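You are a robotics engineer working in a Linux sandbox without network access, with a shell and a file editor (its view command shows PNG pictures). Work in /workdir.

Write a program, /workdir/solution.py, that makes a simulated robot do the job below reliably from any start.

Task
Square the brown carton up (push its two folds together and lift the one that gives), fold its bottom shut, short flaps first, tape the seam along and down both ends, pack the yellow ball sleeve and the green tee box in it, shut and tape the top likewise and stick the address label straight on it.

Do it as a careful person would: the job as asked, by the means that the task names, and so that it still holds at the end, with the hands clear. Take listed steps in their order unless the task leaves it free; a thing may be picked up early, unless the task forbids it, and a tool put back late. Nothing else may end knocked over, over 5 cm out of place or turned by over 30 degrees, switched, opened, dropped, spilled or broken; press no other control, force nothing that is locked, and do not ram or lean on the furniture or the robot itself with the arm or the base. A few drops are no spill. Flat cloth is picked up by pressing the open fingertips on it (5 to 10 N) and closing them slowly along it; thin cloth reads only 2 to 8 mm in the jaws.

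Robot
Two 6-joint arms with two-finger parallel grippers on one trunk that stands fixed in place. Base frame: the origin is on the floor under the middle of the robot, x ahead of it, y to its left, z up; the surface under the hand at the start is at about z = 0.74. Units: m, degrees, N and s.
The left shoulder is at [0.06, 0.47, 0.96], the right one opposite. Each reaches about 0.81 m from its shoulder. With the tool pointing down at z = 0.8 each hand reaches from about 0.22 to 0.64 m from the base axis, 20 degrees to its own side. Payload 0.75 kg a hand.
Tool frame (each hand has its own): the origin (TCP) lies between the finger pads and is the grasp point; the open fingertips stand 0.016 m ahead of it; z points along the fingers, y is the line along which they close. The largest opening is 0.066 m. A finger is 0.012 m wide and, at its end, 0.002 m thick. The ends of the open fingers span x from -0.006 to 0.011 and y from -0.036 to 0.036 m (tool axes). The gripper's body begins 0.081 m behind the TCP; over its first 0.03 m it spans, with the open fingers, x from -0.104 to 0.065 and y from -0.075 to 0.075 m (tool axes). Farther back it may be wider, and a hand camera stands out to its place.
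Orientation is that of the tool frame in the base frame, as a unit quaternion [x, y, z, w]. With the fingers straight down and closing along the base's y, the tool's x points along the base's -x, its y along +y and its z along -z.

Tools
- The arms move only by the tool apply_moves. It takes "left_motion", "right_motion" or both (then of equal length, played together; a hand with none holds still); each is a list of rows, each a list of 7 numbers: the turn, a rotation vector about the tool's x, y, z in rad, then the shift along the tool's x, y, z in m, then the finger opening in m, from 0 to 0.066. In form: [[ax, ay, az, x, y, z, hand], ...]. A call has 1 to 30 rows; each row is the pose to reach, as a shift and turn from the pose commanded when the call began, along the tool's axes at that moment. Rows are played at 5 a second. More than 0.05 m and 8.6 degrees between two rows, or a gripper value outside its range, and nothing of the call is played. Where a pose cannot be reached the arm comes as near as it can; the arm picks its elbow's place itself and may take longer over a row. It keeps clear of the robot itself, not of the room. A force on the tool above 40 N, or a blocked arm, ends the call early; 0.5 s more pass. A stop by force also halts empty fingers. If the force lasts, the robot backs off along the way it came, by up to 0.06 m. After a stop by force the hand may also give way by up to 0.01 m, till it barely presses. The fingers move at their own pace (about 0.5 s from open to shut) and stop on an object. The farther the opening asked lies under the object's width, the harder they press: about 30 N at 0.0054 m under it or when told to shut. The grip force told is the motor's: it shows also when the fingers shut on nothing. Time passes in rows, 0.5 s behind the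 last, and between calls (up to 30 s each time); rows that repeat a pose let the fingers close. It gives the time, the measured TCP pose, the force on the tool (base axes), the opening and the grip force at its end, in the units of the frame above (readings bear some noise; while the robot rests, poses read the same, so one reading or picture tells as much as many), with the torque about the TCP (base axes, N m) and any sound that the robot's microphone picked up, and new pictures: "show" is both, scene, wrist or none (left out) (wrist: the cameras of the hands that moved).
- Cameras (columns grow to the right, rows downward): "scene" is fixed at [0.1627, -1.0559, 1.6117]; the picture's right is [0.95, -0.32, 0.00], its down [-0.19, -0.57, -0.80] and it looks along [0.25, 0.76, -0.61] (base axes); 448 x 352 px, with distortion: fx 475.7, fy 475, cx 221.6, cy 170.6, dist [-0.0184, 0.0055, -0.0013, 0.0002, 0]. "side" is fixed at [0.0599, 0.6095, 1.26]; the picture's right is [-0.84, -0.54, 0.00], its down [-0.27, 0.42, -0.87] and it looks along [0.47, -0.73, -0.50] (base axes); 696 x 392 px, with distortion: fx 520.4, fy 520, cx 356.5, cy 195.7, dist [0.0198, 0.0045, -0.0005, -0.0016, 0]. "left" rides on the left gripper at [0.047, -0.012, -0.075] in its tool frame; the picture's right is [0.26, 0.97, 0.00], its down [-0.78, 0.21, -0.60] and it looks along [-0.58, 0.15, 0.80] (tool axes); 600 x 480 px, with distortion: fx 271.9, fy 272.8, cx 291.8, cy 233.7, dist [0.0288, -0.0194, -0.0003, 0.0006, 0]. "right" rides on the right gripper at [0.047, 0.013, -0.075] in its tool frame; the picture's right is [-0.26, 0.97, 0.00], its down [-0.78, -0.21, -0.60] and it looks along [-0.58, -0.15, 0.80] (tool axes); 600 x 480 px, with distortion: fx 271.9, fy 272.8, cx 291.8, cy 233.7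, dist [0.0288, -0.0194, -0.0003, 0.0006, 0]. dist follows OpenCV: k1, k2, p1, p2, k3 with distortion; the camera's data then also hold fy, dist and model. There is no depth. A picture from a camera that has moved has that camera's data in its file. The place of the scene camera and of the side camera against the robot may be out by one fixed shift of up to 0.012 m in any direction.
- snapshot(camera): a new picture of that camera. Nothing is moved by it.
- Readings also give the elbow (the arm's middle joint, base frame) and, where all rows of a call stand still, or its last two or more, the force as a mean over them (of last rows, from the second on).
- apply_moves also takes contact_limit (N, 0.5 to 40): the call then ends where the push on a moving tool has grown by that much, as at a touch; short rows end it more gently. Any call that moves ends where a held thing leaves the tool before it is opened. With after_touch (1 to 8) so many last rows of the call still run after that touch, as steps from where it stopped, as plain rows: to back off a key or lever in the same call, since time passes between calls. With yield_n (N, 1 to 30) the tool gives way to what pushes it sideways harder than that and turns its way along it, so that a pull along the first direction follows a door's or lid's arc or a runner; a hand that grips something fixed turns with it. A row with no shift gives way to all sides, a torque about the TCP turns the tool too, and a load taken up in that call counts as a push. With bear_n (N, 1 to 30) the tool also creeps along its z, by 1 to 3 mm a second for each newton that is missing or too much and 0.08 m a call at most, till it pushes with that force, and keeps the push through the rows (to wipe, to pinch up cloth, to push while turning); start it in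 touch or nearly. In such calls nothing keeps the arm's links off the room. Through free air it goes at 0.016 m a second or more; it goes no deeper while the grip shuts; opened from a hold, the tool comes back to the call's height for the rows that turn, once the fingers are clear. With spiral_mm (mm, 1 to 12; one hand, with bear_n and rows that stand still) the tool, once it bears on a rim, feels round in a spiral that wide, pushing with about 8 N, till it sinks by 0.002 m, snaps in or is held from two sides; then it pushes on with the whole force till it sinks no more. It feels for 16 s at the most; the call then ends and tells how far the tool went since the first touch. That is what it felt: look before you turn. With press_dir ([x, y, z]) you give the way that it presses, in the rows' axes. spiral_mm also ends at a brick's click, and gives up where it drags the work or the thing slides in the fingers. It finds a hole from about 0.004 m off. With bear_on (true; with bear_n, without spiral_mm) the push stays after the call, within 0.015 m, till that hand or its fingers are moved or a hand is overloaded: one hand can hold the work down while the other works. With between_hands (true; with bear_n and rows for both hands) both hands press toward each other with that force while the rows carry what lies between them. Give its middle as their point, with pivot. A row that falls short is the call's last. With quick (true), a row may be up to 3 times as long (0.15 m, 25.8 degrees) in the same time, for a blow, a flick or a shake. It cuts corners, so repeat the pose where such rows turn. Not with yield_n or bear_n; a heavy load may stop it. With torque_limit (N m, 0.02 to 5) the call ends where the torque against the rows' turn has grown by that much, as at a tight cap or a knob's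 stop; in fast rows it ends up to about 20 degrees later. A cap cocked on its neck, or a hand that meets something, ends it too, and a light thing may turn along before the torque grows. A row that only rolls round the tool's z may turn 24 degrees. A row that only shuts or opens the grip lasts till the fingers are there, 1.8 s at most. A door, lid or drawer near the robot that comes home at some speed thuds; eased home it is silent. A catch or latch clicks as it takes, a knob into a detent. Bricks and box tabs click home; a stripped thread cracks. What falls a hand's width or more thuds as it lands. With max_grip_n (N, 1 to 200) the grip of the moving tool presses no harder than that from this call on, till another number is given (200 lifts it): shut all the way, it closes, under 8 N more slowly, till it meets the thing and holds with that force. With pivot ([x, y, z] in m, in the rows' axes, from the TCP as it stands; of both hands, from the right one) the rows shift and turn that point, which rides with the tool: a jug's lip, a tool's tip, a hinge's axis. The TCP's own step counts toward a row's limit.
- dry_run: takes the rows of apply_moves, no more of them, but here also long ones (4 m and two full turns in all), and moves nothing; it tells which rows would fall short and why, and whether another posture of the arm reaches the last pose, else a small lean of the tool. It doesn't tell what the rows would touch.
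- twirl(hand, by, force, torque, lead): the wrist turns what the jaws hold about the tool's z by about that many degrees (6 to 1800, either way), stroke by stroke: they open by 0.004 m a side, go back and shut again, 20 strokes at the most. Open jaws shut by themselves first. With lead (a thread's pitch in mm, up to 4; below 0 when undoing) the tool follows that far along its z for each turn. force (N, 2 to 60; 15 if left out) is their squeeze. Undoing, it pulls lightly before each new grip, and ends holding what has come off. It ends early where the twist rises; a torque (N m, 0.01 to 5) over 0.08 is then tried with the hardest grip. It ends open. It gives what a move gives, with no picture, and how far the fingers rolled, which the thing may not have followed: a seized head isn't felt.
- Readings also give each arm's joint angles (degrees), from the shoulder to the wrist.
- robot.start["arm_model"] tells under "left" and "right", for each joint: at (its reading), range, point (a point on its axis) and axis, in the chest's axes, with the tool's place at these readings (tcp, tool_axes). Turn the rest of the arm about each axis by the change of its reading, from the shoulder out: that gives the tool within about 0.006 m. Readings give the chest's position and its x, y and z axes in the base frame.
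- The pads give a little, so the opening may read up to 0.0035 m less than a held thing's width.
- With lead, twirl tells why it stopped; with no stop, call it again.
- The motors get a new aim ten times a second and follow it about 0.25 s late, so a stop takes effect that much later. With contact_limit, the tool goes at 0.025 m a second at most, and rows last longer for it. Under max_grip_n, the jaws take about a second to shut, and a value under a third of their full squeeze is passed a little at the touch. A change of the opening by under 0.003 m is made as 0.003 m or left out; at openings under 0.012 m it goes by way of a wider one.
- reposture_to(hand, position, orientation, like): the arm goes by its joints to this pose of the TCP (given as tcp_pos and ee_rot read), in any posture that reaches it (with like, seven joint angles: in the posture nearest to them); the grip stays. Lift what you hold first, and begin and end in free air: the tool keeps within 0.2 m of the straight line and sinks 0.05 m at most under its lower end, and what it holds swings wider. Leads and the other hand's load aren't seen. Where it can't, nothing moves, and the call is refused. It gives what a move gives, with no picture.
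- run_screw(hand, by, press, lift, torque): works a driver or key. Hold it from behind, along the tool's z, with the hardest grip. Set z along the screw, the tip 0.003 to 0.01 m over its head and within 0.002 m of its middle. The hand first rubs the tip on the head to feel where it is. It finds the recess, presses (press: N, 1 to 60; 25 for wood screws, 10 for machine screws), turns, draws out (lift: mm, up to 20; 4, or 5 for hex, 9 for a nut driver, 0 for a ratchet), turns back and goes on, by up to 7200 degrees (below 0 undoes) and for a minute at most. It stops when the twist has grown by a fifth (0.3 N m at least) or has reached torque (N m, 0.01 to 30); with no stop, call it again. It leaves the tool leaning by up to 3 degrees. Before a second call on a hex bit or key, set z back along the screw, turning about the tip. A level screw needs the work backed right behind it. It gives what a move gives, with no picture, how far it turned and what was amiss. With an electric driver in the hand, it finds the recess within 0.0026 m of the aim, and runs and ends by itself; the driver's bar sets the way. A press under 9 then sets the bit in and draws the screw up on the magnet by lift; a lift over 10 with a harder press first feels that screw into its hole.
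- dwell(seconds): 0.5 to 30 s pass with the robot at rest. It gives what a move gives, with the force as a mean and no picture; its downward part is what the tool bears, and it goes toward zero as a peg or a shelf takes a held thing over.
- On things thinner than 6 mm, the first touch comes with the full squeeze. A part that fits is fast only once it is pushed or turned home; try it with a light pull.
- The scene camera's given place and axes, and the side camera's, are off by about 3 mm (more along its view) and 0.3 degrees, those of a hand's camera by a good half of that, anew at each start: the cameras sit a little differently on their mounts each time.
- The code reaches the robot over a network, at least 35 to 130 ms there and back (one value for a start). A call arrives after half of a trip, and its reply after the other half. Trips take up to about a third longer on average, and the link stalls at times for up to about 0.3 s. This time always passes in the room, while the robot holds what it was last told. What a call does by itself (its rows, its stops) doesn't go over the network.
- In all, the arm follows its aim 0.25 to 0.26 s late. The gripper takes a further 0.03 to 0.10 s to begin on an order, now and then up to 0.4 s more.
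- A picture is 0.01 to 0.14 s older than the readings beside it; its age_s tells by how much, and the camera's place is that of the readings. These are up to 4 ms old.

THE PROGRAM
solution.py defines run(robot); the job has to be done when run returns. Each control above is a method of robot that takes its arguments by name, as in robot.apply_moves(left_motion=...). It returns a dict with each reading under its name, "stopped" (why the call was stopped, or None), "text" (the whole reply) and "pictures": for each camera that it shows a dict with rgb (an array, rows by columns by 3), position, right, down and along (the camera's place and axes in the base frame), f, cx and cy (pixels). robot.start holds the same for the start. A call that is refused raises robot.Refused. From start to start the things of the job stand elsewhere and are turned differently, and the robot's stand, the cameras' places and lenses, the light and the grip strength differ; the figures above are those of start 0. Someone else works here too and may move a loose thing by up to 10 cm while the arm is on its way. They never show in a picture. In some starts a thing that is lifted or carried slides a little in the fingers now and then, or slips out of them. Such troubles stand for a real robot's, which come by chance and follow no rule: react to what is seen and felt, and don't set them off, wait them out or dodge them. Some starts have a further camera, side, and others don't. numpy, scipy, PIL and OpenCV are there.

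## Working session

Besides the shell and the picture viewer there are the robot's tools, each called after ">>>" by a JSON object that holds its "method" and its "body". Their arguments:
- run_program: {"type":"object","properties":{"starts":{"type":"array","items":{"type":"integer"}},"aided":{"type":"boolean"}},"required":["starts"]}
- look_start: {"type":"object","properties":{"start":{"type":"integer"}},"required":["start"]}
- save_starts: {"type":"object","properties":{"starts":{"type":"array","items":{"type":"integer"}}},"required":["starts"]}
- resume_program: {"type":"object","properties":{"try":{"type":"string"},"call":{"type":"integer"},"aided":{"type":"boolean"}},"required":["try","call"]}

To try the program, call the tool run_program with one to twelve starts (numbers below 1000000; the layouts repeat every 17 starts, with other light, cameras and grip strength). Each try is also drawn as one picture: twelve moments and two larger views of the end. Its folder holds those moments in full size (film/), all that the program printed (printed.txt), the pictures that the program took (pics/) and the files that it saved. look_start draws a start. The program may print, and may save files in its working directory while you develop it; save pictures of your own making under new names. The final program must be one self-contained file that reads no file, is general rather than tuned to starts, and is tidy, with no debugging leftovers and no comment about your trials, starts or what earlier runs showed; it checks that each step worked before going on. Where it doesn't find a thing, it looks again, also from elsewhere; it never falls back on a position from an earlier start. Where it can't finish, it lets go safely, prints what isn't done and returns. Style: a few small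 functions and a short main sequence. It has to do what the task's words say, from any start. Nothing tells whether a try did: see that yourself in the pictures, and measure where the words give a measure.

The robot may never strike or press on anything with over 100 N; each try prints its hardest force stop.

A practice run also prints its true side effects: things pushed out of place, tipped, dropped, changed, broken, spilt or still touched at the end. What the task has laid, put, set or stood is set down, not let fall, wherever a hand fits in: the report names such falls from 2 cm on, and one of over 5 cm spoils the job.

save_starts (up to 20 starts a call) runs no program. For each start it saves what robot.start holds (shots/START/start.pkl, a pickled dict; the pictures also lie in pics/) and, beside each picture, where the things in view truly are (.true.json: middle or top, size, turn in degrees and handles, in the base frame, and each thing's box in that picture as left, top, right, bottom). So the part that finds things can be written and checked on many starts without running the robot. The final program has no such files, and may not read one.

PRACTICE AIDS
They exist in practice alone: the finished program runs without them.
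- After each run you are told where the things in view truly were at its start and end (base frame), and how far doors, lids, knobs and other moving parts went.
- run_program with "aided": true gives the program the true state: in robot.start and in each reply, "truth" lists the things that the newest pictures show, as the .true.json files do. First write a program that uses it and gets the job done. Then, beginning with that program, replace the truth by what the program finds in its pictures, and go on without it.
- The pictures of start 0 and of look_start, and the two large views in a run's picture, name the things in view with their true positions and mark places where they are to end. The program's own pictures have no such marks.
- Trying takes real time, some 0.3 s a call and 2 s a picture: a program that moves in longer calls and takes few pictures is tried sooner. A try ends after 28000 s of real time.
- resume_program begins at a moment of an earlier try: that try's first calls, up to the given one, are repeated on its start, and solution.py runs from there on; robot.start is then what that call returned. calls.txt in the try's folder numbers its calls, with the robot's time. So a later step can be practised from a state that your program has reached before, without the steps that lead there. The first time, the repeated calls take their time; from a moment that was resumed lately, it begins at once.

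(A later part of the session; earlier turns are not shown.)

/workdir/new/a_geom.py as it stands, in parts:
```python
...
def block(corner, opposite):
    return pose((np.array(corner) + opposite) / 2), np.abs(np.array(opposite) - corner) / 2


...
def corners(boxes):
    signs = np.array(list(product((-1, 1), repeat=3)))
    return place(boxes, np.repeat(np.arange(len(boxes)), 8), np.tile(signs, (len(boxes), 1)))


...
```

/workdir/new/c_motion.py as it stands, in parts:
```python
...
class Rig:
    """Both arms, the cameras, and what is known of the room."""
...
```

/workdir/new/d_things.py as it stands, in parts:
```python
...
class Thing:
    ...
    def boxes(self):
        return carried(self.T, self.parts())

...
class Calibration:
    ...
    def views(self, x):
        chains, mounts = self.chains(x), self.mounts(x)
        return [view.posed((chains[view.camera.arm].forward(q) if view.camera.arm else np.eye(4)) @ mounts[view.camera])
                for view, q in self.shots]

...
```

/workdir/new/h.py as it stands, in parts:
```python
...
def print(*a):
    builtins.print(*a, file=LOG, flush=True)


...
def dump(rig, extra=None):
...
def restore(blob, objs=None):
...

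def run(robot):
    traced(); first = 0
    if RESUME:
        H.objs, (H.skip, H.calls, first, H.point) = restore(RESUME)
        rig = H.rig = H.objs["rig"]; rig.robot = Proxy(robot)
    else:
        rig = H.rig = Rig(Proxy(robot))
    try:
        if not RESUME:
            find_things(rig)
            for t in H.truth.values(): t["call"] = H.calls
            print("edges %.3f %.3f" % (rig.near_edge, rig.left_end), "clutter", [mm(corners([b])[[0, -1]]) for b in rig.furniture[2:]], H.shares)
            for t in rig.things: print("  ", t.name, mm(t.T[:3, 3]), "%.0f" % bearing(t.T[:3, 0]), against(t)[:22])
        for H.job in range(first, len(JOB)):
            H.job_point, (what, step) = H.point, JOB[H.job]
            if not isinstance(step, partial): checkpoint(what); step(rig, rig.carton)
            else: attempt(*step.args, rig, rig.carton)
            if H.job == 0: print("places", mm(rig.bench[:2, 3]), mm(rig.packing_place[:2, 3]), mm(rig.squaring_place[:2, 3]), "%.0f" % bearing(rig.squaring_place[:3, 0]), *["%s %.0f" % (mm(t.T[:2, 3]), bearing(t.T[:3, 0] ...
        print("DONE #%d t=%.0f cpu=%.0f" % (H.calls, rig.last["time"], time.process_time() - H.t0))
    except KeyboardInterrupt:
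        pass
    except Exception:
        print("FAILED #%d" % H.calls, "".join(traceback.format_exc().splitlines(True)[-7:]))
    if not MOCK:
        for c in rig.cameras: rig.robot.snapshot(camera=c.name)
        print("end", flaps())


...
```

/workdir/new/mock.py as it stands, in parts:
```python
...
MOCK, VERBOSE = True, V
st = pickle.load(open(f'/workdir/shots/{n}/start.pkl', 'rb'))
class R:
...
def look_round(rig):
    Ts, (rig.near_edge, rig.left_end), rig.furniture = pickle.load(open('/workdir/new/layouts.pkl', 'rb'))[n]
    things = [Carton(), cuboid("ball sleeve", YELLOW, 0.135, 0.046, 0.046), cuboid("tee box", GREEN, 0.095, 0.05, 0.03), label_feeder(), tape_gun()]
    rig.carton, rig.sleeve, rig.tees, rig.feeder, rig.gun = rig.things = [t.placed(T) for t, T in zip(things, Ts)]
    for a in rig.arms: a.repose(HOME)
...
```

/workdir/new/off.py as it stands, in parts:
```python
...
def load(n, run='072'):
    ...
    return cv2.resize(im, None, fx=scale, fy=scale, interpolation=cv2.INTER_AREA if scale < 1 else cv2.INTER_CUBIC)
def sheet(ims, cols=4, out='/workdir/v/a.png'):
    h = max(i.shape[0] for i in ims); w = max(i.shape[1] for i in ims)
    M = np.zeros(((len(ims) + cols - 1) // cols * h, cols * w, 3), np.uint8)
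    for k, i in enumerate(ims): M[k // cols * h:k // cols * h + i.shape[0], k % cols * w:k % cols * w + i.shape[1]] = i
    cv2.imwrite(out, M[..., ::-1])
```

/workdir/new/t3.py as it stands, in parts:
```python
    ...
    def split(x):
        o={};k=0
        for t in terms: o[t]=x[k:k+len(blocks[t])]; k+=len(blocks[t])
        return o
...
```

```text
truly, at the start (base frame, m): brown carton middle [0.513, -0.203, 0.742], turned -71.0 degrees; yellow ball sleeve middle [0.392, 0.049, 0.763], turned 103.0 degrees; brown carton inside top [0.471, -0.217, 0.818], turned -71.0 degrees; green tee box middle [0.508, 0.063, 0.755], turned 39.0 degrees; address label middle [0.613, 0.077, 0.815], turned -98.0 degrees; brown carton left bottom flap middle [0.423, -0.202, 0.748], turned to 0.0 degrees (shut 90.0, open 0.0); brown carton front bottom flap middle [0.429, -0.232, 0.742], turned to 0.0 degrees (shut 90.0, open 0.0); brown carton left wall middle [0.503, -0.174, 0.748], turned to 2.0 degrees (shut 90.0, open 0.0); brown carton back bottom flap middle [0.478, -0.373, 0.751], turned to 0.0 degrees (shut 90.0, open 0.0); brown carton right bottom flap middle [0.492, -0.4, 0.744], turned to -0.0 degrees (shut 90.0, open 0.0); brown carton back wall middle [0.562, -0.344, 0.751], turned to 178.0 degrees (shut 90.0, open 0.0); brown carton left top flap middle [0.583, -0.146, 0.748], turned to 0.0 degrees (shut 90.0, open 0.0); brown carton right wall middle [0.572, -0.373, 0.744], turned to 2.0 degrees (shut 90.0, open 0.0); brown carton front top flap middle [0.597, -0.173, 0.742], turned to 0.0 degrees (shut 90.0, open 0.0); brown carton back top flap middle [0.646, -0.315, 0.751], turned to 0.0 degrees (shut 90.0, open 0.0); brown carton right top flap middle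 [0.652, -0.345, 0.744], turned to -0.0 degrees (shut 90.0, open 0.0)
truly, at the end (base frame, m): brown carton middle [0.513, -0.203, 0.742], turned -71.0 degrees; yellow ball sleeve middle [0.392, 0.049, 0.763], turned 103.0 degrees; brown carton inside top [0.471, -0.217, 0.818], turned -71.0 degrees; green tee box middle [0.508, 0.063, 0.755], turned 39.0 degrees; address label middle [0.613, 0.077, 0.815], turned -98.0 degrees; brown carton back bottom flap middle [0.478, -0.373, 0.751], turned to 0.0 degrees (shut 90.0, open 0.0); brown carton right bottom flap middle [0.492, -0.4, 0.744], turned to -0.0 degrees (shut 90.0, open 0.0); brown carton back wall middle [0.562, -0.344, 0.751], turned to 178.0 degrees (shut 90.0, open 0.0); brown carton front bottom flap middle [0.429, -0.232, 0.742], turned to 0.0 degrees (shut 90.0, open 0.0); brown carton right wall middle [0.572, -0.373, 0.744], turned to 2.0 degrees (shut 90.0, open 0.0); brown carton left bottom flap middle [0.423, -0.202, 0.748], turned to 0.0 degrees (shut 90.0, open 0.0); red tape gun middle [0.56, -0.551, 0.769], turned 24.0 degrees; brown carton left wall middle [0.503, -0.174, 0.748], turned to 2.0 degrees (shut 90.0, open 0.0); brown carton back top flap middle [0.646, -0.315, 0.751], turned to 0.0 degrees (shut 90.0, open 0.0); brown carton right top flap middle [0.652, -0.345, 0.744], turned to -0.0 degrees (shut 90.0, open 0.0); brown carton front top flap middle [0.597, -0.173, 0.742], turned to 0.0 degrees (shut 90.0, open 0.0)
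truly, parts that move: brown carton left bottom flap turns from 90 (shut) to 0 (open) degrees: 0 at the start, 0 to 0 on the way, 0 at the end; brown carton front bottom flap turns from 90 (shut) to 0 (open) degrees: 0 at the start, 0 to 0 on the way, 0 at the end; brown carton left wall turns from 90 (shut) to 0 (open) degrees: 2 at the start, 2 to 2 on the way, 2 at the end; brown carton back bottom flap turns from 90 (shut) to 0 (open) degrees: 0 at the start, 0 to 0 on the way, 0 at the end; brown carton right bottom flap turns from 90 (shut) to 0 (open) degrees: -0 at the start, -0 to -0 on the way, -0 at the end; brown carton back wall turns from 90 (shut) to 0 (open) degrees: 178 at the start, 178 to 178 on the way, 178 at the end; brown carton left top flap turns from 90 (shut) to 0 (open) degrees: 0 at the start, 0 to 0 on the way, 0 at the end; brown carton right wall turns from 90 (shut) to 0 (open) degrees: 2 at the start, 2 to 2 on the way, 2 at the end

start 6: the program ran to its end; ended at 157 s after 112 calls; force stops 0; side effects: none; picture: runs/075_start6/film.png
truly, at the start (base frame, m): brown carton middle [0.478, -0.213, 0.742], turned -112.0 degrees; yellow ball sleeve middle [0.314, 0.039, 0.763], turned -45.0 degrees; brown carton inside top [0.437, -0.196, 0.818], turned -112.0 degrees; green tee box middle [0.459, 0.028, 0.755], turned 68.0 degrees; address label middle [0.562, -0.001, 0.815], turned -99.0 degrees; brown carton back wall middle [0.422, -0.352, 0.751], turned to 178.0 degrees (shut 90.0, open 0.0); brown carton back top flap middle [0.504, -0.385, 0.751], turned to 0.0 degrees (shut 90.0, open 0.0); brown carton right wall middle [0.41, -0.38, 0.744], turned to 2.0 degrees (shut 90.0, open 0.0);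 brown carton right top flap middle [0.489, -0.411, 0.744], turned to -0.0 degrees (shut 90.0, open 0.0); brown carton back bottom flap middle [0.339, -0.318, 0.751], turned to 0.0 degrees (shut 90.0, open 0.0); brown carton right bottom flap middle [0.332, -0.348, 0.744], turned to -0.0 degrees (shut 90.0, open 0.0); brown carton front top flap middle [0.56, -0.246, 0.742], turned to 0.0 degrees (shut 90.0, open 0.0); brown carton left wall middle [0.489, -0.185, 0.748], turned to 2.0 degrees (shut 90.0, open 0.0); brown carton left top flap middle [0.568, -0.217, 0.748], turned to 0.0 degrees (shut 90.0, open 0.0); brown carton front bottom flap middle [0.395, -0.179, 0.742], turned to 0.0 degrees (shut 90.0, open 0.0); brown carton left bottom flap middle [0.41, -0.153, 0.748], turned to 0.0 degrees (shut 90.0, open 0.0)
truly, at the end (base frame, m): brown carton middle [0.478, -0.213, 0.742], turned -112.0 degrees; yellow ball sleeve middle [0.314, 0.039, 0.763], turned -45.0 degrees; brown carton inside top [0.437, -0.196, 0.818], turned -112.0 degrees; green tee box middle [0.459, 0.028, 0.755], turned 68.0 degrees; address label middle [0.562, -0.001, 0.815], turned -99.0 degrees; brown carton back wall middle [0.422, -0.352, 0.751], turned to 178.0 degrees (shut 90.0, open 0.0); brown carton right wall middle [0.41, -0.38, 0.744], turned to 2.0 degrees (shut 90.0, open 0.0); brown carton back top flap middle [0.504, -0.385, 0.751], turned to 0.0 degrees (shut 90.0, open 0.0); brown carton back bottom flap middle [0.339, -0.318, 0.751], turned to 0.0 degrees (shut 90.0, open 0.0); brown carton right top flap middle [0.489, -0.411, 0.744], turned to -0.0 degrees (shut 90.0, open 0.0); brown carton right bottom flap middle [0.332, -0.348, 0.744], turned to -0.0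 degrees (shut 90.0, open 0.0); brown carton front top flap middle [0.56, -0.246, 0.742], turned to 0.0 degrees (shut 90.0, open 0.0); brown carton left wall middle [0.489, -0.185, 0.748], turned to 2.0 degrees (shut 90.0, open 0.0); brown carton front bottom flap middle [0.395, -0.179, 0.742], turned to 0.0 degrees (shut 90.0, open 0.0); brown carton left top flap middle [0.568, -0.217, 0.748], turned to 0.0 degrees (shut 90.0, open 0.0); brown carton left bottom flap middle [0.41, -0.153, 0.748], turned to 0.0 degrees (shut 90.0, open 0.0)
truly, parts that move: brown carton back wall turns from 90 (shut) to 0 (open) degrees: 178 at the start, 178 to 178 on the way, 178 at the end; brown carton back top flap turns from 90 (shut) to 0 (open) degrees: 0 at the start, 0 to 0 on the way, 0 at the end; brown carton right wall turns from 90 (shut) to 0 (open) degrees: 2 at the start, 2 to 2 on the way, 2 at the end; brown carton right top flap turns from 90 (shut) to 0 (open) degrees: -0 at the start, -0 to -0 on the way, -0 at the end; brown carton back bottom flap turns from 90 (shut) to 0 (open) degrees: 0 at the start, 0 to 0 on the way, 0 at the end; brown carton right bottom flap turns from 90 (shut) to 0 (open) degrees: -0 at the start, -0 to -0 on the way, -0 at the end; brown carton front top flap turns from 90 (shut) to 0 (open) degrees: 0 at the start, 0 to 0 on the way, 0 at the end; brown carton left wall turns from 90 (shut) to 0 (open) degrees: 2 at the start, 2 to 2 on the way, 2 at the end

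start 7: the program ran to its end; ended at 151 s after 112 calls; force stops 0; side effects: none; picture: runs/075_start7/film.png
truly, at the start (base frame, m): brown carton middle [0.456, -0.105, 0.742], turned -114.0 degrees; yellow ball sleeve middle [0.322, 0.142, 0.763], turned 96.0 degrees; brown carton inside top [0.415, -0.087, 0.818], turned -114.0 degrees; green tee box middle [0.432, 0.183, 0.755], turned 52.0 degrees; address label middle [0.567, 0.15, 0.815], turned -108.0 degrees; brown carton back wall middle [0.396, -0.242, 0.751], turned to 178.0 degrees (shut 90.0, open 0.0); brown carton back bottom flap middle [0.314, -0.207, 0.751], turned to 0.0 degrees (shut 90.0, open 0.0); brown carton right wall middle [0.383, -0.27, 0.744], turned to 2.0 degrees (shut 90.0, open 0.0); brown carton right bottom flap middle [0.306, -0.236, 0.744], turned to -0.0 degrees (shut 90.0, open 0.0); brown carton front bottom flap middle [0.375, -0.069, 0.742], turned to 0.0 degrees (shut 90.0, open 0.0); brown carton back top flap middle [0.477, -0.278, 0.751], turned to 0.0 degrees (shut 90.0, open 0.0); brown carton left wall middle [0.468, -0.078, 0.748], turned to 2.0 degrees (shut 90.0, open 0.0); brown carton left bottom flap middle [0.39, -0.043, 0.748], turned to 0.0 degrees (shut 90.0, open 0.0); brown carton right top flap middle [0.461, -0.304, 0.744], turned to -0.0 degrees (shut 90.0, open 0.0); brown carton front top flap middle [0.537, -0.141, 0.742], turned to 0.0 degrees (shut 90.0, open 0.0); brown carton left top flap middle [0.546, -0.112, 0.748], turned to 0.0 degrees (shut 90.0, open 0.0)
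truly, at the end (base frame, m): brown carton middle [0.456, -0.105, 0.742], turned -114.0 degrees; yellow ball sleeve middle [0.322, 0.142, 0.763], turned 96.0 degrees; brown carton inside top [0.415, -0.087, 0.818], turned -114.0 degrees; green tee box middle [0.432, 0.183, 0.755], turned 52.0 degrees; address label middle [0.567, 0.15, 0.815], turned -108.0 degrees; red tape gun middle [0.489, -0.47, 0.769], turned 25.0 degrees; brown carton right top flap middle [0.461, -0.304, 0.744], turned to -0.0 degrees (shut 90.0, open 0.0); brown carton back top flap middle [0.477, -0.278, 0.751], turned to 0.0 degrees (shut 90.0, open 0.0); brown carton right wall middle [0.383, -0.27, 0.744], turned to 2.0 degrees (shut 90.0, open 0.0); brown carton back wall middle [0.396, -0.242, 0.751], turned to 178.0 degrees (shut 90.0, open 0.0); brown carton right bottom flap middle [0.306, -0.236, 0.744], turned to -0.0 degrees (shut 90.0, open 0.0); brown carton back bottom flap middle [0.314, -0.207, 0.751], turned to 0.0 degrees (shut 90.0, open 0.0); label feeder middle [0.6, 0.138, 0.777], turned -108.0 degrees; brown carton front top flap middle [0.537, -0.141, 0.742], turned to 0.0 degrees (shut 90.0, open 0.0)
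truly, parts that move: brown carton back wall turns from 90 (shut) to 0 (open) degrees: 178 at the start, 178 to 178 on the way, 178 at the end; brown carton back bottom flap turns from 90 (shut) to 0 (open) degrees: 0 at the start, 0 to 0 on the way, 0 at the end; brown carton right wall turns from 90 (shut) to 0 (open) degrees: 2 at the start, 2 to 2 on the way, 2 at the end; brown carton right bottom flap turns from 90 (shut) to 0 (open) degrees: -0 at the start, -0 to -0 on the way, -0 at the end; brown carton front bottom flap turns from 90 (shut) to 0 (open) degrees: 0 at the start, 0 to 0 on the way, 0 at the end; brown carton back top flap turns from 90 (shut) to 0 (open) degrees: 0 at the start, 0 to 0 on the way, 0 at the end; brown carton left wall turns from 90 (shut) to 0 (open) degrees: 2 at the start, 2 to 2 on the way, 2 at the end; brown carton left bottom flap turns from 90 (shut) to 0 (open) degrees: 0 at the start, 0 to 0 on the way, 0 at the end

start 8: the program ran to its end; ended at 149 s after 112 calls; force stops 0; side effects: none; picture: runs/075_start8/film.png
truly, at the start (base frame, m): brown carton middle [0.4, -0.174, 0.742], turned -71.0 degrees; yellow ball sleeve middle [0.339, 0.072, 0.763], turned 125.0 degrees; brown carton inside top [0.358, -0.188, 0.818], turned -71.0 degrees; green tee box middle [0.491, 0.137, 0.755], turned -112.0 degrees; address label middle [0.624, 0.046, 0.815], turned -103.0 degrees; brown carton left bottom flap middle [0.31, -0.173, 0.748], turned to 0.0 degrees (shut 90.0, open 0.0); brown carton front bottom flap middle [0.316, -0.203, 0.742], turned to 0.0 degrees (shut 90.0, open 0.0); brown carton back bottom flap middle [0.365, -0.344, 0.751], turned to 0.0 degrees (shut 90.0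, open 0.0); brown carton left wall middle [0.39, -0.145, 0.748], turned to 2.0 degrees (shut 90.0, open 0.0); brown carton back wall middle [0.449, -0.315, 0.751], turned to 178.0 degrees (shut 90.0, open 0.0); brown carton right bottom flap middle [0.379, -0.371, 0.744], turned to -0.0 degrees (shut 90.0, open 0.0); label feeder middle [0.659, 0.038, 0.777], turned -103.0 degrees; brown carton left top flap middle [0.47, -0.117, 0.748], turned to 0.0 degrees (shut 90.0, open 0.0); brown carton right wall middle [0.459, -0.344, 0.744], turned to 2.0 degrees (shut 90.0, open 0.0); brown carton front top flap middle [0.484, -0.144, 0.742], turned to 0.0 degrees (shut 90.0, open 0.0); brown carton back top flap middle [0.533, -0.286, 0.751], turned to 0.0 degrees (shut 90.0, open 0.0)
truly, at the end (base frame, m): brown carton middle [0.4, -0.174, 0.742], turned -71.0 degrees; yellow ball sleeve middle [0.339, 0.072, 0.763], turned 125.0 degrees; brown carton inside top [0.358, -0.188, 0.818], turned -71.0 degrees; green tee box middle [0.491, 0.137, 0.755], turned -112.0 degrees; address label middle [0.624, 0.046, 0.815], turned -103.0 degrees; brown carton back bottom flap middle [0.365, -0.344, 0.751], turned to 0.0 degrees (shut 90.0, open 0.0); brown carton back wall middle [0.449, -0.315, 0.751], turned to 178.0 degrees (shut 90.0, open 0.0); brown carton right bottom flap middle [0.379, -0.371, 0.744], turned to -0.0 degrees (shut 90.0, open 0.0); brown carton right wall middle [0.459, -0.344, 0.744], turned to 2.0 degrees (shut 90.0, open 0.0); brown carton back top flap middle [0.533, -0.286, 0.751], turned to 0.0 degrees (shut 90.0, open 0.0); red tape gun middle [0.479, -0.571, 0.769], turned -9.0 degrees; brown carton front bottom flap middle [0.316, -0.203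, 0.742], turned to 0.0 degrees (shut 90.0, open 0.0); brown carton left bottom flap middle [0.31, -0.173, 0.748], turned to 0.0 degrees (shut 90.0, open 0.0); brown carton left wall middle [0.39, -0.145, 0.748], turned to 2.0 degrees (shut 90.0, open 0.0); brown carton front top flap middle [0.484, -0.144, 0.742], turned to 0.0 degrees (shut 90.0, open 0.0); brown carton left top flap middle [0.47, -0.117, 0.748], turned to 0.0 degrees (shut 90.0, open 0.0)
truly, parts that move: brown carton left bottom flap turns from 90 (shut) to 0 (open) degrees: 0 at the start, 0 to 0 on the way, 0 at the end; brown carton front bottom flap turns from 90 (shut) to 0 (open) degrees: 0 at the start, 0 to 0 on the way, 0 at the end; brown carton back bottom flap turns from 90 (shut) to 0 (open) degrees: 0 at the start, 0 to 0 on the way, 0 at the end; brown carton left wall turns from 90 (shut) to 0 (open) degrees: 2 at the start, 2 to 2 on the way, 2 at the end; brown carton back wall turns from 90 (shut) to 0 (open) degrees: 178 at the start, 178 to 178 on the way, 178 at the end; brown carton right bottom flap turns from 90 (shut) to 0 (open) degrees: -0 at the start, -0 to -0 on the way, -0 at the end; brown carton left top flap turns from 90 (shut) to 0 (open) degrees: 0 at the start, 0 to 0 on the way, 0 at the end; brown carton right wall turns from 90 (shut) to 0 (open) degrees: 2 at the start, 2 to 2 on the way, 2 at the end

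start 10: the program ran to its end; ended at 153 s after 112 calls; force stops 0; side effects: none; picture: runs/075_start10/film.png
truly, at the start (base frame, m): brown carton middle [0.44, -0.148, 0.742], turned -81.0 degrees; yellow ball sleeve middle [0.368, 0.134, 0.763], turned 90.0 degrees; brown carton inside top [0.396, -0.155, 0.818], turned -81.0 degrees; green tee box middle [0.479, 0.145, 0.755], turned 175.0 degrees; address label middle [0.586, 0.138, 0.815], turned -73.0 degrees; label feeder middle [0.62, 0.148, 0.777], turned -73.0 degrees; brown carton left bottom flap middle [0.352, -0.131, 0.748], turned to 0.0 degrees (shut 90.0, open 0.0); brown carton front bottom flap middle [0.353, -0.162, 0.742], turned to 0.0 degrees (shut 90.0, open 0.0); brown carton left wall middle [0.436, -0.118, 0.748], turned to 2.0 degrees (shut 90.0, open 0.0); brown carton back bottom flap middle [0.376, -0.31, 0.751], turned to 0.0 degrees (shut 90.0, open 0.0); brown carton left top flap middle [0.52, -0.105, 0.748], turned to 0.0 degrees (shut 90.0, open 0.0); brown carton right bottom flap middle [0.384, -0.339, 0.744], turned to -0.0 degrees (shut 90.0, open 0.0); brown carton front top flap middle [0.528, -0.134, 0.742], turned to 0.0 degrees (shut 90.0, open 0.0); brown carton back wall middle [0.463, -0.296, 0.751], turned to 178.0 degrees (shut 90.0, open 0.0); brown carton right wall middle [0.468, -0.326, 0.744], turned to 2.0 degrees (shut 90.0, open 0.0)
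truly, at the end (base frame, m): brown carton middle [0.44, -0.148, 0.742], turned -81.0 degrees; yellow ball sleeve middle [0.368, 0.134, 0.763], turned 90.0 degrees; brown carton inside top [0.396, -0.155, 0.818], turned -81.0 degrees; green tee box middle [0.479, 0.145, 0.755], turned 175.0 degrees; address label middle [0.586, 0.138, 0.815], turned -73.0 degrees; brown carton back bottom flap middle [0.376, -0.31, 0.751], turned to 0.0 degrees (shut 90.0, open 0.0); brown carton right bottom flap middle [0.384, -0.339, 0.744], turned to -0.0 degrees (shut 90.0, open 0.0); brown carton back wall middle [0.463, -0.296, 0.751], turned to 178.0 degrees (shut 90.0, open 0.0); brown carton right wall middle [0.468, -0.326, 0.744], turned to 2.0 degrees (shut 90.0, open 0.0); brown carton back top flap middle [0.551, -0.282, 0.751], turned to 0.0 degrees (shut 90.0, open 0.0); brown carton right top flap middle [0.552, -0.313, 0.744], turned to -0.0 degrees (shut 90.0, open 0.0); brown carton front bottom flap middle [0.353, -0.162, 0.742], turned to 0.0 degrees (shut 90.0, open 0.0); brown carton left bottom flap middle [0.352, -0.131, 0.748], turned to 0.0 degrees (shut 90.0, open 0.0); brown carton left wall middle [0.436, -0.118, 0.748], turned to 2.0 degrees (shut 90.0, open 0.0); red tape gun middle [0.626, -0.552, 0.769], turned -5.0 degrees; brown carton front top flap middle [0.528, -0.134, 0.742], turned to 0.0 degrees (shut 90.0, open 0.0)
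truly, parts that move: brown carton left bottom flap turns from 90 (shut) to 0 (open) degrees: 0 at the start, 0 to 0 on the way, 0 at the end; brown carton front bottom flap turns from 90 (shut) to 0 (open) degrees: 0 at the start, 0 to 0 on the way, 0 at the end; brown carton left wall turns from 90 (shut) to 0 (open) degrees: 2 at the start, 2 to 2 on the way, 2 at the end; brown carton back bottom flap turns from 90 (shut) to 0 (open) degrees: 0 at the start, 0 to 0 on the way, 0 at the end; brown carton left top flap turns from 90 (shut) to 0 (open) degrees: 0 at the start, 0 to 0 on the way, 0 at the end; brown carton right bottom flap turns from 90 (shut) to 0 (open) degrees: -0 at the start, -0 to -0 on the way, -0 at the end; brown carton front top flap turns from 90 (shut) to 0 (open) degrees: 0 at the start, 0 to 0 on the way, 0 at the end; brown carton back wall turns from 90 (shut) to 0 (open) degrees: 178 at the start, 178 to 178 on the way, 178 at the end

start 11: the program ran to its end; ended at 151 s after 112 calls; force stops 0; side effects: none; picture: runs/075_start11/film.png
truly, at the start (base frame, m): brown carton middle [0.453, -0.085, 0.742], turned -107.0 degrees; yellow ball sleeve middle [0.318, 0.071, 0.763], turned 82.0 degrees; brown carton inside top [0.41, -0.072, 0.818], turned -107.0 degrees; green tee box middle [0.419, 0.137, 0.755], turned -20.0 degrees; address label middle [0.529, 0.152, 0.815], turned -100.0 degrees; brown carton front bottom flap middle [0.368, -0.059, 0.742], turned to 0.0 degrees (shut 90.0, open 0.0); brown carton left bottom flap middle [0.38, -0.031, 0.748], turned to 0.0 degrees (shut 90.0, open 0.0); brown carton back bottom flap middle [0.324, -0.202, 0.751], turned to 0.0 degrees (shut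 90.0, open 0.0); brown carton left wall middle [0.461, -0.056, 0.748], turned to 2.0 degrees (shut 90.0, open 0.0); brown carton back wall middle [0.409, -0.228, 0.751], turned to 178.0 degrees (shut 90.0, open 0.0); brown carton right bottom flap middle [0.319, -0.232, 0.744], turned to -0.0 degrees (shut 90.0, open 0.0); brown carton right wall middle [0.4, -0.257, 0.744], turned to 2.0 degrees (shut 90.0, open 0.0); label feeder middle [0.564, 0.146, 0.777], turned -100.0 degrees; brown carton left top flap middle [0.543, -0.081, 0.748], turned to 0.0 degrees (shut 90.0, open 0.0); brown carton front top flap middle [0.537, -0.111, 0.742], turned to 0.0 degrees (shut 90.0, open 0.0); brown carton back top flap middle [0.493, -0.255, 0.751], turned to 0.0 degrees (shut 90.0, open 0.0)
truly, at the end (base frame, m): brown carton middle [0.453, -0.085, 0.742], turned -107.0 degrees; yellow ball sleeve middle [0.318, 0.071, 0.763], turned 82.0 degrees; brown carton inside top [0.41, -0.072, 0.818], turned -107.0 degrees; green tee box middle [0.419, 0.137, 0.755], turned -20.0 degrees; address label middle [0.529, 0.152, 0.815], turned -100.0 degrees; red tape gun middle [0.504, -0.497, 0.769], turned 20.0 degrees; brown carton right top flap middle [0.481, -0.282, 0.744], turned to -0.0 degrees (shut 90.0, open 0.0); brown carton right wall middle [0.4, -0.257, 0.744], turned to 2.0 degrees (shut 90.0, open 0.0); brown carton back top flap middle [0.493, -0.255, 0.751], turned to 0.0 degrees (shut 90.0, open 0.0); brown carton back wall middle [0.409, -0.228, 0.751], turned to 178.0 degrees (shut 90.0, open 0.0); brown carton right bottom flap middle [0.319, -0.232, 0.744], turned to -0.0 degrees (shut 90.0, open 0.0); brown carton back bottom flap middle [0.324, -0.202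, 0.751], turned to 0.0 degrees (shut 90.0, open 0.0); label feeder middle [0.564, 0.146, 0.777], turned -100.0 degrees
truly, parts that move: brown carton front bottom flap turns from 90 (shut) to 0 (open) degrees: 0 at the start, 0 to 0 on the way, 0 at the end; brown carton left bottom flap turns from 90 (shut) to 0 (open) degrees: 0 at the start, 0 to 0 on the way, 0 at the end; brown carton back bottom flap turns from 90 (shut) to 0 (open) degrees: 0 at the start, 0 to 0 on the way, 0 at the end; brown carton left wall turns from 90 (shut) to 0 (open) degrees: 2 at the start, 2 to 2 on the way, 2 at the end; brown carton back wall turns from 90 (shut) to 0 (open) degrees: 178 at the start, 178 to 178 on the way, 178 at the end; brown carton right bottom flap turns from 90 (shut) to 0 (open) degrees: -0 at the start, -0 to -0 on the way, -0 at the end; brown carton right wall turns from 90 (shut) to 0 (open) degrees: 2 at the start, 2 to 2 on the way, 2 at the end; brown carton left top flap turns from 90 (shut) to 0 (open) degrees: 0 at the start, 0 to 0 on the way, 0 at the end

start 12: the program ran to its end; ended at 155 s after 112 calls; force stops 0; side effects: none; picture: runs/075_start12/film.png
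truly, at the start (base frame, m): yellow ball sleeve middle [0.369, 0.038, 0.763], turned -115.0 degrees; brown carton inside top [0.435, -0.175, 0.818], turned -90.0 degrees; green tee box middle [0.491, 0.074, 0.755], turned -166.0 degrees; address label middle [0.601, 0.08, 0.815], turned -90.0 degrees; brown carton left bottom flap middle [0.395, -0.145, 0.748], turned to 0.0 degrees (shut 90.0, open 0.0); brown carton front bottom flap middle [0.391, -0.175, 0.742], turned to 0.0 degrees (shut 90.0, open 0.0); brown carton back bottom flap middle [0.391, -0.325, 0.751], turned to 0.0 degrees (shut 90.0, open 0.0); brown carton left wall middle [0.48, -0.145, 0.748], turned to 2.0 degrees (shut 90.0, open 0.0); brown carton right bottom flap middle [0.395, -0.355, 0.744], turned to -0.0 degrees (shut 90.0, open 0.0); brown carton back wall middle [0.48, -0.325, 0.751], turned to 178.0 degrees (shut 90.0, open 0.0); brown carton right wall middle [0.48, -0.355, 0.744], turned to 2.0 degrees (shut 90.0, open 0.0); brown carton left top flap middle [0.565, -0.145, 0.748], turned to 0.0 degrees (shut 90.0, open 0.0); brown carton front top flap middle [0.569, -0.175, 0.742], turned to 0.0 degrees (shut 90.0, open 0.0); brown carton back top flap middle [0.569, -0.325, 0.751], turned to 0.0 degrees (shut 90.0, open 0.0)
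truly, at the end (base frame, m): brown carton middle [0.48, -0.175, 0.742], turned -90.0 degrees; yellow ball sleeve middle [0.369, 0.038, 0.763], turned -115.0 degrees; brown carton inside top [0.435, -0.175, 0.818], turned -90.0 degrees; green tee box middle [0.491, 0.074, 0.755], turned -166.0 degrees; address label middle [0.601, 0.08, 0.815], turned -90.0 degrees; brown carton back bottom flap middle [0.391, -0.325, 0.751], turned to 0.0 degrees (shut 90.0, open 0.0); brown carton right bottom flap middle [0.395, -0.355, 0.744], turned to -0.0 degrees (shut 90.0, open 0.0); brown carton back wall middle [0.48, -0.325, 0.751], turned to 178.0 degrees (shut 90.0, open 0.0); brown carton right wall middle [0.48, -0.355, 0.744], turned to 2.0 degrees (shut 90.0, open 0.0); brown carton back top flap middle [0.569, -0.325, 0.751], turned to 0.0 degrees (shut 90.0, open 0.0); brown carton right top flap middle [0.565, -0.355, 0.744], turned to -0.0 degrees (shut 90.0, open 0.0); red tape gun middle [0.524, -0.576, 0.769], turned 10.0 degrees; brown carton front bottom flap middle [0.391, -0.175, 0.742], turned to 0.0 degrees (shut 90.0, open 0.0); brown carton left bottom flap middle [0.395, -0.145, 0.748], turned to 0.0 degrees (shut 90.0, open 0.0); brown carton left wall middle [0.48, -0.145, 0.748], turned to 2.0 degrees (shut 90.0, open 0.0); brown carton front top flap middle [0.569, -0.175, 0.742], turned to 0.0 degrees (shut 90.0, open 0.0)
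truly, parts that move: brown carton left bottom flap turns from 90 (shut) to 0 (open) degrees: 0 at the start, 0 to 0 on the way, 0 at the end; brown carton front bottom flap turns from 90 (shut) to 0 (open) degrees: 0 at the start, 0 to 0 on the way, 0 at the end; brown carton back bottom flap turns from 90 (shut) to 0 (open) degrees: 0 at the start, 0 to 0 on the way, 0 at the end; brown carton left wall turns from 90 (shut) to 0 (open) degrees: 2 at the start, 2 to 2 on the way, 2 at the end; brown carton right bottom flap turns from 90 (shut) to 0 (open) degrees: -0 at the start, -0 to -0 on the way, -0 at the end; brown carton back wall turns from 90 (shut) to 0 (open) degrees: 178 at the start, 178 to 178 on the way, 178 at the end; brown carton right wall turns from 90 (shut) to 0 (open) degrees: 2 at the start, 2 to 2 on the way, 2 at the end; brown carton left top flap turns from 90 (shut) to 0 (open) degrees: 0 at the start, 0 to 0 on the way, 0 at the end

start 14: the program ran to its end; ended at 150 s after 112 calls; force stops 0; side effects: none; picture: runs/075_start14/film.png
truly, at the start (base frame, m): brown carton middle [0.502, -0.132, 0.742], turned -110.0 degrees; yellow ball sleeve middle [0.363, 0.241, 0.763], turned 85.0 degrees; brown carton inside top [0.46, -0.117, 0.818], turned -110.0 degrees; green tee box middle [0.47, 0.051, 0.755], turned -20.0 degrees; address label middle [0.628, 0.082, 0.815], turned -66.0 degrees; brown carton back bottom flap middle [0.368, -0.243, 0.751], turned to 0.0 degrees (shut 90.0, open 0.0); brown carton right bottom flap middle [0.362, -0.273, 0.744], turned to -0.0 degrees (shut 90.0, open 0.0); brown carton back wall middle [0.452, -0.273, 0.751], turned to 178.0 degrees (shut 90.0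, open 0.0); brown carton front bottom flap middle [0.419, -0.102, 0.742], turned to 0.0 degrees (shut 90.0, open 0.0); brown carton left bottom flap middle [0.433, -0.075, 0.748], turned to 0.0 degrees (shut 90.0, open 0.0); brown carton right wall middle [0.442, -0.302, 0.744], turned to 2.0 degrees (shut 90.0, open 0.0); brown carton left wall middle [0.512, -0.104, 0.748], turned to 2.0 degrees (shut 90.0, open 0.0); brown carton back top flap middle [0.535, -0.303, 0.751], turned to 0.0 degrees (shut 90.0, open 0.0); brown carton right top flap middle [0.522, -0.33, 0.744], turned to -0.0 degrees (shut 90.0, open 0.0); brown carton front top flap middle [0.586, -0.162, 0.742], turned to 0.0 degrees (shut 90.0, open 0.0); brown carton left top flap middle [0.592, -0.133, 0.748], turned to 0.0 degrees (shut 90.0, open 0.0)
truly, at the end (base frame, m): brown carton middle [0.502, -0.132, 0.742], turned -110.0 degrees; yellow ball sleeve middle [0.363, 0.241, 0.763], turned 85.0 degrees; brown carton inside top [0.46, -0.117, 0.818], turned -110.0 degrees; green tee box middle [0.47, 0.051, 0.755], turned -20.0 degrees; address label middle [0.628, 0.082, 0.815], turned -66.0 degrees; brown carton right wall middle [0.442, -0.302, 0.744], turned to 2.0 degrees (shut 90.0, open 0.0); brown carton back wall middle [0.452, -0.273, 0.751], turned to 178.0 degrees (shut 90.0, open 0.0); brown carton right top flap middle [0.522, -0.33, 0.744], turned to -0.0 degrees (shut 90.0, open 0.0); brown carton right bottom flap middle [0.362, -0.273, 0.744], turned to -0.0 degrees (shut 90.0, open 0.0); brown carton back top flap middle [0.535, -0.303, 0.751], turned to 0.0 degrees (shut 90.0, open 0.0); brown carton back bottom flap middle [0.368, -0.243, 0.751], turned to 0.0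 degrees (shut 90.0, open 0.0); red tape gun middle [0.549, -0.485, 0.769], turned 23.0 degrees
truly, parts that move: brown carton back bottom flap turns from 90 (shut) to 0 (open) degrees: 0 at the start, 0 to 0 on the way, 0 at the end; brown carton right bottom flap turns from 90 (shut) to 0 (open) degrees: -0 at the start, -0 to -0 on the way, -0 at the end; brown carton back wall turns from 90 (shut) to 0 (open) degrees: 178 at the start, 178 to 178 on the way, 178 at the end; brown carton front bottom flap turns from 90 (shut) to 0 (open) degrees: 0 at the start, 0 to 0 on the way, 0 at the end; brown carton left bottom flap turns from 90 (shut) to 0 (open) degrees: 0 at the start, 0 to 0 on the way, 0 at the end; brown carton right wall turns from 90 (shut) to 0 (open) degrees: 2 at the start, 2 to 2 on the way, 2 at the end; brown carton left wall turns from 90 (shut) to 0 (open) degrees: 2 at the start, 2 to 2 on the way, 2 at the end; brown carton back top flap turns from 90 (shut) to 0 (open) degrees: 0 at the start, 0 to 0 on the way, 0 at the end

start 15: the program ran to its end; ended at 157 s after 112 calls; force stops 0; side effects: none; picture: runs/075_start15/film.png
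truly, at the start (base frame, m): brown carton middle [0.524, -0.236, 0.742], turned -68.0 degrees; yellow ball sleeve middle [0.484, 0.138, 0.763], turned -47.0 degrees; brown carton inside top [0.483, -0.253, 0.818], turned -68.0 degrees; green tee box middle [0.446, -0.011, 0.755], turned 65.0 degrees; address label middle [0.628, 0.06, 0.815], turned -93.0 degrees; brown carton left bottom flap middle [0.434, -0.24, 0.748], turned to 0.0 degrees (shut 90.0, open 0.0); brown carton front bottom flap middle [0.442, -0.27, 0.742], turned to 0.0 degrees (shut 90.0, open 0.0); brown carton left wall middle [0.512, -0.208, 0.748], turned to 2.0 degrees (shut 90.0, open 0.0); brown carton back bottom flap middle [0.499, -0.408, 0.751], turned to 0.0 degrees (shut 90.0, open 0.0); brown carton back wall middle [0.581, -0.375, 0.751], turned to 178.0 degrees (shut 90.0, open 0.0); brown carton left top flap middle [0.591, -0.176, 0.748], turned to 0.0 degrees (shut 90.0, open 0.0); brown carton front top flap middle [0.606, -0.202, 0.742], turned to 0.0 degrees (shut 90.0, open 0.0); brown carton back top flap middle [0.663, -0.341, 0.751], turned to 0.0 degrees (shut 90.0, open 0.0); leaflet middle [0.794, -0.279, 0.873], turned -72.0 degrees; red tape gun middle [0.562, -0.633, 0.769], turned 0.0 degrees
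truly, at the end (base frame, m): brown carton middle [0.524, -0.236, 0.742], turned -68.0 degrees; yellow ball sleeve middle [0.484, 0.138, 0.763], turned -47.0 degrees; brown carton inside top [0.483, -0.253, 0.818], turned -68.0 degrees; green tee box middle [0.446, -0.011, 0.755], turned 65.0 degrees; address label middle [0.628, 0.06, 0.815], turned -93.0 degrees; brown carton back bottom flap middle [0.499, -0.408, 0.751], turned to 0.0 degrees (shut 90.0, open 0.0); brown carton front bottom flap middle [0.442, -0.27, 0.742], turned to 0.0 degrees (shut 90.0, open 0.0); brown carton left bottom flap middle [0.434, -0.24, 0.748], turned to 0.0 degrees (shut 90.0, open 0.0); brown carton back wall middle [0.581, -0.375, 0.751], turned to 178.0 degrees (shut 90.0, open 0.0); brown carton left wall middle [0.512, -0.208, 0.748], turned to 2.0 degrees (shut 90.0, open 0.0); brown carton back top flap middle [0.663, -0.341, 0.751], turned to 0.0 degrees (shut 90.0, open 0.0); brown carton left top flap middle [0.591, -0.176, 0.748], turned to 0.0 degrees (shut 90.0, open 0.0); brown carton front top flap middle [0.606, -0.202, 0.742], turned to 0.0 degrees (shut 90.0, open 0.0)
truly, parts that move: brown carton left bottom flap turns from 90 (shut) to 0 (open) degrees: 0 at the start, 0 to 0 on the way, 0 at the end; brown carton front bottom flap turns from 90 (shut) to 0 (open) degrees: 0 at the start, 0 to 0 on the way, 0 at the end; brown carton left wall turns from 90 (shut) to 0 (open) degrees: 2 at the start, 2 to 2 on the way, 2 at the end; brown carton back bottom flap turns from 90 (shut) to 0 (open) degrees: 0 at the start, 0 to 0 on the way, 0 at the end; brown carton back wall turns from 90 (shut) to 0 (open) degrees: 178 at the start, 178 to 178 on the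 way, 178 at the end; brown carton left top flap turns from 90 (shut) to 0 (open) degrees: 0 at the start, 0 to 0 on the way, 0 at the end; brown carton front top flap turns from 90 (shut) to 0 (open) degrees: 0 at the start, 0 to 0 on the way, 0 at the end; brown carton back top flap turns from 90 (shut) to 0 (open) degrees: 0 at the start, 0 to 0 on the way, 0 at the end
```

```bash
cd /workdir; for d in runs/075*; do echo $d; cut -c1-200 $d/log.txt | grep -v "^end"; done
```

```text
runs/075_start0
edges 0.304 0.401 clutter ['[740 -420 0 960 20 1040]'] [0.02, 0.93, 0.01, 0.93, 0.0, 0.85, 0.05, 0.97, 0.06, 0.97, 0.0, 0.9, 0.04, 0.96, 0.03, 0.85]
   carton [480 -232 746] 103 err [5 3 -0] -0 w  2  
   ball sleeve [395 183 763] 102 err [4 2 0] -0 tilt 0
   tee box [397 58 755] 10 err [4 3 0] 1 tilt 0
   label feeder [529 101 815] -26 err [4 2 0] 0 tilt 0
   tape gun [535 -490 769] -0 err [7 4 0] -0 tilt 0
== 1 clear the bench #108 t=150 cpu=40
runs/075_start1
edges 0.250 0.400 clutter ['[700 -440 0 900 20 1040]'] [0.06, 0.93, 0.0, 0.95, 0.13, 0.82, 0.03, 0.97, 0.02, 1.0, 0.2, 0.89, 0.02, 0.92, 0.0, 0.77, 0.77, 0.77]
   carton [439 -280 746] 122 err [0 -0 -0] 0 w  -  
   ball sleeve [407 10 763] -24 err [-0 1 0] -0 tilt 0
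   tee box [396 158 755] 121 err [-2 3 0] -0 tilt 0
   label feeder [555 25 815] 15 err [-1 1 0] 0 tilt 0
   tape gun [436 -580 769] 15 err [1 1 0] 1 tilt 0
== 1 clear the bench #108 t=155 cpu=46
runs/075_start10
edges 0.302 0.448 clutter ['[700 -400 0 920 20 1040]'] [0.04, 0.78, 0.97, 0.01, 0.96, 0.14, 0.89, 0.05, 0.8, 0.08, 0.98, 0.14, 0.91, 0.04, 0.94, 0.02, 0.87]
   carton [455 -223 746] 100 err [2 -1 -0] 1 w  2  
   ball sleeve [371 137 763] 90 err [3 3 0] 0 tilt 0
   tee box [484 148 755] -5 err [5 3 0] 0 tilt 0
   label feeder [588 138 815] 17 err [2 -0 0] -0 tilt 0
   tape gun [629 -551 769] -5 err [3 1 0] -0 tilt 0
== 1 clear the bench #108 t=152 cpu=45
runs/075_start11
edges 0.244 0.397 clutter ['[680 -460 0 900 -20 1040]'] [0.06, 0.94, 0.02, 0.98, 0.02, 0.94, 0.09, 0.96, 0.03, 0.99, 0.03, 0.99, 0.04, 0.99, 0.01, 0.77, 0.77, 0.77]
   carton [425 -158 746] 73 err [-5 -1 -0] -0 w  2
   ball sleeve [313 71 763] 82 err [-5 0 0] -0 tilt 0
   tee box [415 137 755] 160 err [-4 0 0] -0 tilt 0
   label feeder [524 151 815] -10 err [-5 -1 0] 0 tilt 0
   tape gun [497 -496 769] 20 err [-7 1 0] 0 tilt 0
== 1 clear the bench #108 t=151 cpu=45
runs/075_start12
edges 0.300 0.401 clutter ['[760 -480 0 960 -20 1040]'] [0.03, 0.87, 0.12, 0.86, 0.13, 0.67, 0.67, 0.67, 0.03, 0.98, 0.06, 1.0, 0.15, 0.96, 0.05, 0.86, 0.05, 0.83]
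   carton [480 -253 746] 90 err [1 -3 -0] -0 w  2 
   ball sleeve [370 38 763] 65 err [1 -0 0] 0 tilt 0
   tee box [494 74 755] -166 err [3 0 0] 0 tilt 0
   label feeder [602 79 815] -0 err [1 -1 0] -0 tilt 0
   tape gun [524 -578 769] 10 err [-0 -2 0] 0 tilt 0
== 1 clear the bench #108 t=154 cpu=44
runs/075_start14
edges 0.302 0.448 clutter ['[760 -400 0 960 80 1040]'] [0.05, 0.95, 0.04, 0.98, 0.0, 0.86, 0.36, 0.96, 0.02, 0.99, 0.0, 0.93, 0.06, 0.92, 0.05, 0.76, 0.76, 0.76]
   carton [479 -207 746] 70 err [2 -4 -0] 0 w  2  
   ball sleeve [366 240 763] 85 err [3 -1 0] -0 tilt 0
   tee box [472 47 755] 160 err [2 -4 0] 0 tilt 0
   label feeder [629 78 815] 24 err [1 -4 0] 0 tilt 0
   tape gun [550 -488 769] 23 err [1 -3 0] 0 tilt 0
== 1 clear the bench #108 t=150 cpu=46
runs/075_start15
edges 0.356 0.352 clutter ['[620 -480 0 900 -40 1040]'] [0.05, 0.73, 0.73, 0.73, 0.14, 0.91, 0.09, 0.91, 0.06, 0.82, 0.0, 0.98, 0.04, 0.95, 0.04, 0.91, 0.02, 0.9]
   carton [558 -305 746] 113 err [5 0 -0] 1 w  -  2
   ball sleeve [490 140 763] -48 err [6 2 0] -1 tilt 0
   tee box [452 -11 755] 65 err [6 0 0] 0 tilt 0
   label feeder [634 61 815] -3 err [6 1 0] -0 tilt 0
   tape gun [568 -632 769] 0 err [6 1 0] 0 tilt 0
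== 1 clear the bench #108 t=157 cpu=49
runs/075_start2
edges 0.294 0.498 clutter ['[660 -280 0 960 140 1040]'] [0.03, 0.95, 0.05, 0.97, 0.0, 0.93, 0.03, 0.96, 0.09, 1.0, 0.27, 0.95, 0.08, 0.86, 0.02, 0.85]
   carton [436 -173 746] 75 err [-6 -0 -0] -0 w  2
   ball sleeve [339 113 763] 105 err [-6 0 0] 0 tilt 0
   tee box [457 97 755] -92 err [-5 2 0] -0 tilt 0
   label feeder [518 264 815] 1 err [-4 -0 0] 0 tilt 0
   tape gun [486 -524 769] 5 err [-6 1 0] 0 tilt 0
== 1 clear the bench #108 t=153 cpu=39
runs/075_start3
edges 0.302 0.399 clutter ['[740 -400 0 980 40 1040]'] [0.08, 0.96, 0.2, 0.94, 0.11, 0.83, 0.08, 0.98, 0.09, 1.0, 0.1, 0.98, 0.05, 0.89, 0.04, 0.8]
   carton [539 -275 746] 109 err [2 -1 -0] 0 w  2  
   ball sleeve [394 50 763] 102 err [2 1 0] -1 tilt 0
   tee box [511 64 755] -141 err [3 1 0] 0 tilt 0
   label feeder [614 77 815] -9 err [1 -0 0] -1 tilt 0
   tape gun [562 -552 769] 24 err [2 -1 0] 0 tilt 0
== 1 clear the bench #108 t=159 cpu=42
runs/075_start6
edges 0.248 0.347 clutter ['[660 -640 0 880 -200 1040]'] [0.05, 0.93, 0.13, 0.95, 0.14, 0.94, 0.25, 0.96, 0.0, 0.99, 0.13, 0.98, 0.16, 0.93, 0.01, 0.77, 0.76, 0.76]
   carton [447 -285 746] 68 err [-3 -3 -0] -0 w  2
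   ball sleeve [309 37 763] -45 err [-5 -2 0] 0 tilt 0
   tee box [456 27 755] -111 err [-3 -1 0] 1 tilt 0
   label feeder [559 -4 815] -9 err [-3 -3 0] 0 tilt 0
   tape gun [465 -667 769] 38 err [-1 -1 0] 0 tilt 0
== 1 clear the bench #108 t=157 cpu=46
runs/075_start7
edges 0.248 0.448 clutter ['[680 -420 0 900 -20 1040]'] [0.06, 0.93, 0.05, 0.98, 0.0, 0.9, 0.1, 0.97, 0.01, 1.0, 0.27, 0.95, 0.04, 0.89, 0.01, 0.77, 0.77, 0.77]
   carton [424 -176 746] 66 err [-2 -3 -0] 0 w  2 
   ball sleeve [320 140 763] 96 err [-2 -2 0] 0 tilt 0
   tee box [431 182 755] -128 err [-1 -1 0] 0 tilt 0
   label feeder [565 147 815] -18 err [-2 -3 0] 0 tilt 0
   tape gun [487 -471 769] 25 err [-2 -1 0] -0 tilt 
== 1 clear the bench #108 t=150 cpu=45
runs/075_start8
edges 0.254 0.398 clutter ['[660 -540 0 880 -80 1040]'] [0.04, 0.97, 0.01, 0.98, 0.15, 0.98, 0.06, 0.98, 0.0, 1.0, 0.25, 0.99, 0.03, 0.91, 0.01, 0.86]
   carton [427 -245 746] 109 err [3 0 -0] 0 w  2  2
   ball sleeve [341 73 763] -55 err [2 1 0] -0 tilt 0
   tee box [494 138 755] 68 err [3 1 0] -0 tilt 0
   label feeder [626 46 815] -13 err [2 0 0] 0 tilt 0
   tape gun [482 -571 769] -8 err [3 0 0] 1 tilt 0
== 1 clear the bench #108 t=149 cpu=40
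```

```bash
cd /workdir/new; cat > lay.py <<'E'
"""Adds the layouts of runs (state01.bin) to layouts.pkl; draws layouts."""
exec(open('/workdir/new/off.py').read()); import os
_p = print; os.chdir('/tmp'); exec(open('/workdir/new/h.py').read()); print = _p; os.chdir('/workdir/new')
L = pickle.load(open('layouts.pkl', 'rb'))
for d in glob.glob(f'/workdir/runs/{sys.argv[1]}_*'):
    rig = restore(open(d + '/state01.bin', 'rb').read())[0]['rig']
    L[int(d.split('start')[1]) % 17] = [t.T for t in rig.things], (rig.near_edge, rig.left_end), rig.furniture
pickle.dump(L, open('layouts.pkl', 'wb')); print(sorted(L))
E
python3 lay.py 075
cat > pl.py <<'E'
"""Offline planning bench: rig(n) and top views."""
import sys
_a = sys.argv; sys.argv = ['x', '13']
exec(open('/workdir/new/mock.py').read().split("run(robot)\nbuiltins")[0]); sys.argv = _a; print = builtins.print
def rig_of(k):
    global n, st; n = k; st = pickle.load(open(f'/workdir/shots/{n}/start.pkl', 'rb'))
    global robot; robot = R(); rig = Rig(robot); look_round(rig); return rig
def top(rig, extra=(), title=''):
    im = np.full((210, 390, 3), 90, np.uint8); px = lambda p: np.int32(np.column_stack([(0.55 - p[:, 1]) * 300, (0.85 - p[:, 0]) * 300]))
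    def fill(bs, col, line=False):
        for b in bs:
            h = cv2.convexHull(px(corners([b]))); cv2.polylines(im, [h], True, col) if line else cv2.fillConvexPoly(im, h, col)
    fill([block([rig.near_edge, -0.8, 0], [1, rig.left_end, 1])], (225, 225, 225)); fill(rig.furniture[1:], (30, 30, 30))
    for t, col in zip((rig.carton, rig.sleeve, rig.tees, rig.feeder, rig.gun), ((150, 110, 60), (220, 220, 0), (0, 150, 0), (60, 60, 110), (200, 40, 30))): fill(t.boxes(), col)
    for bs, col in extra: fill(bs, col, True)
    cv2.putText(im, title, (3, 14), 0, 0.45, (255, 0, 255)); return im
def sheet(ims, cols=4, out='/workdir/v/a.png'):
    ims = ims + [0 * ims[0]] * (-len(ims) % cols)
    cv2.imwrite(out, np.vstack([np.hstack(ims[k:k + cols]) for k in range(0, len(ims), cols)])[..., ::-1])
E
cat > /tmp/p1.py <<'E'
exec(open('/workdir/new/pl.py').read())
sheet([top(rig_of(k), title=str(k)) for k in range(17)])
E
python3 /tmp/p1.py
```

```text
[0, 1, 2, 3, 4, 5, 6, 7, 8, 9, 10, 11, 12, 13, 14, 15, 16]
```

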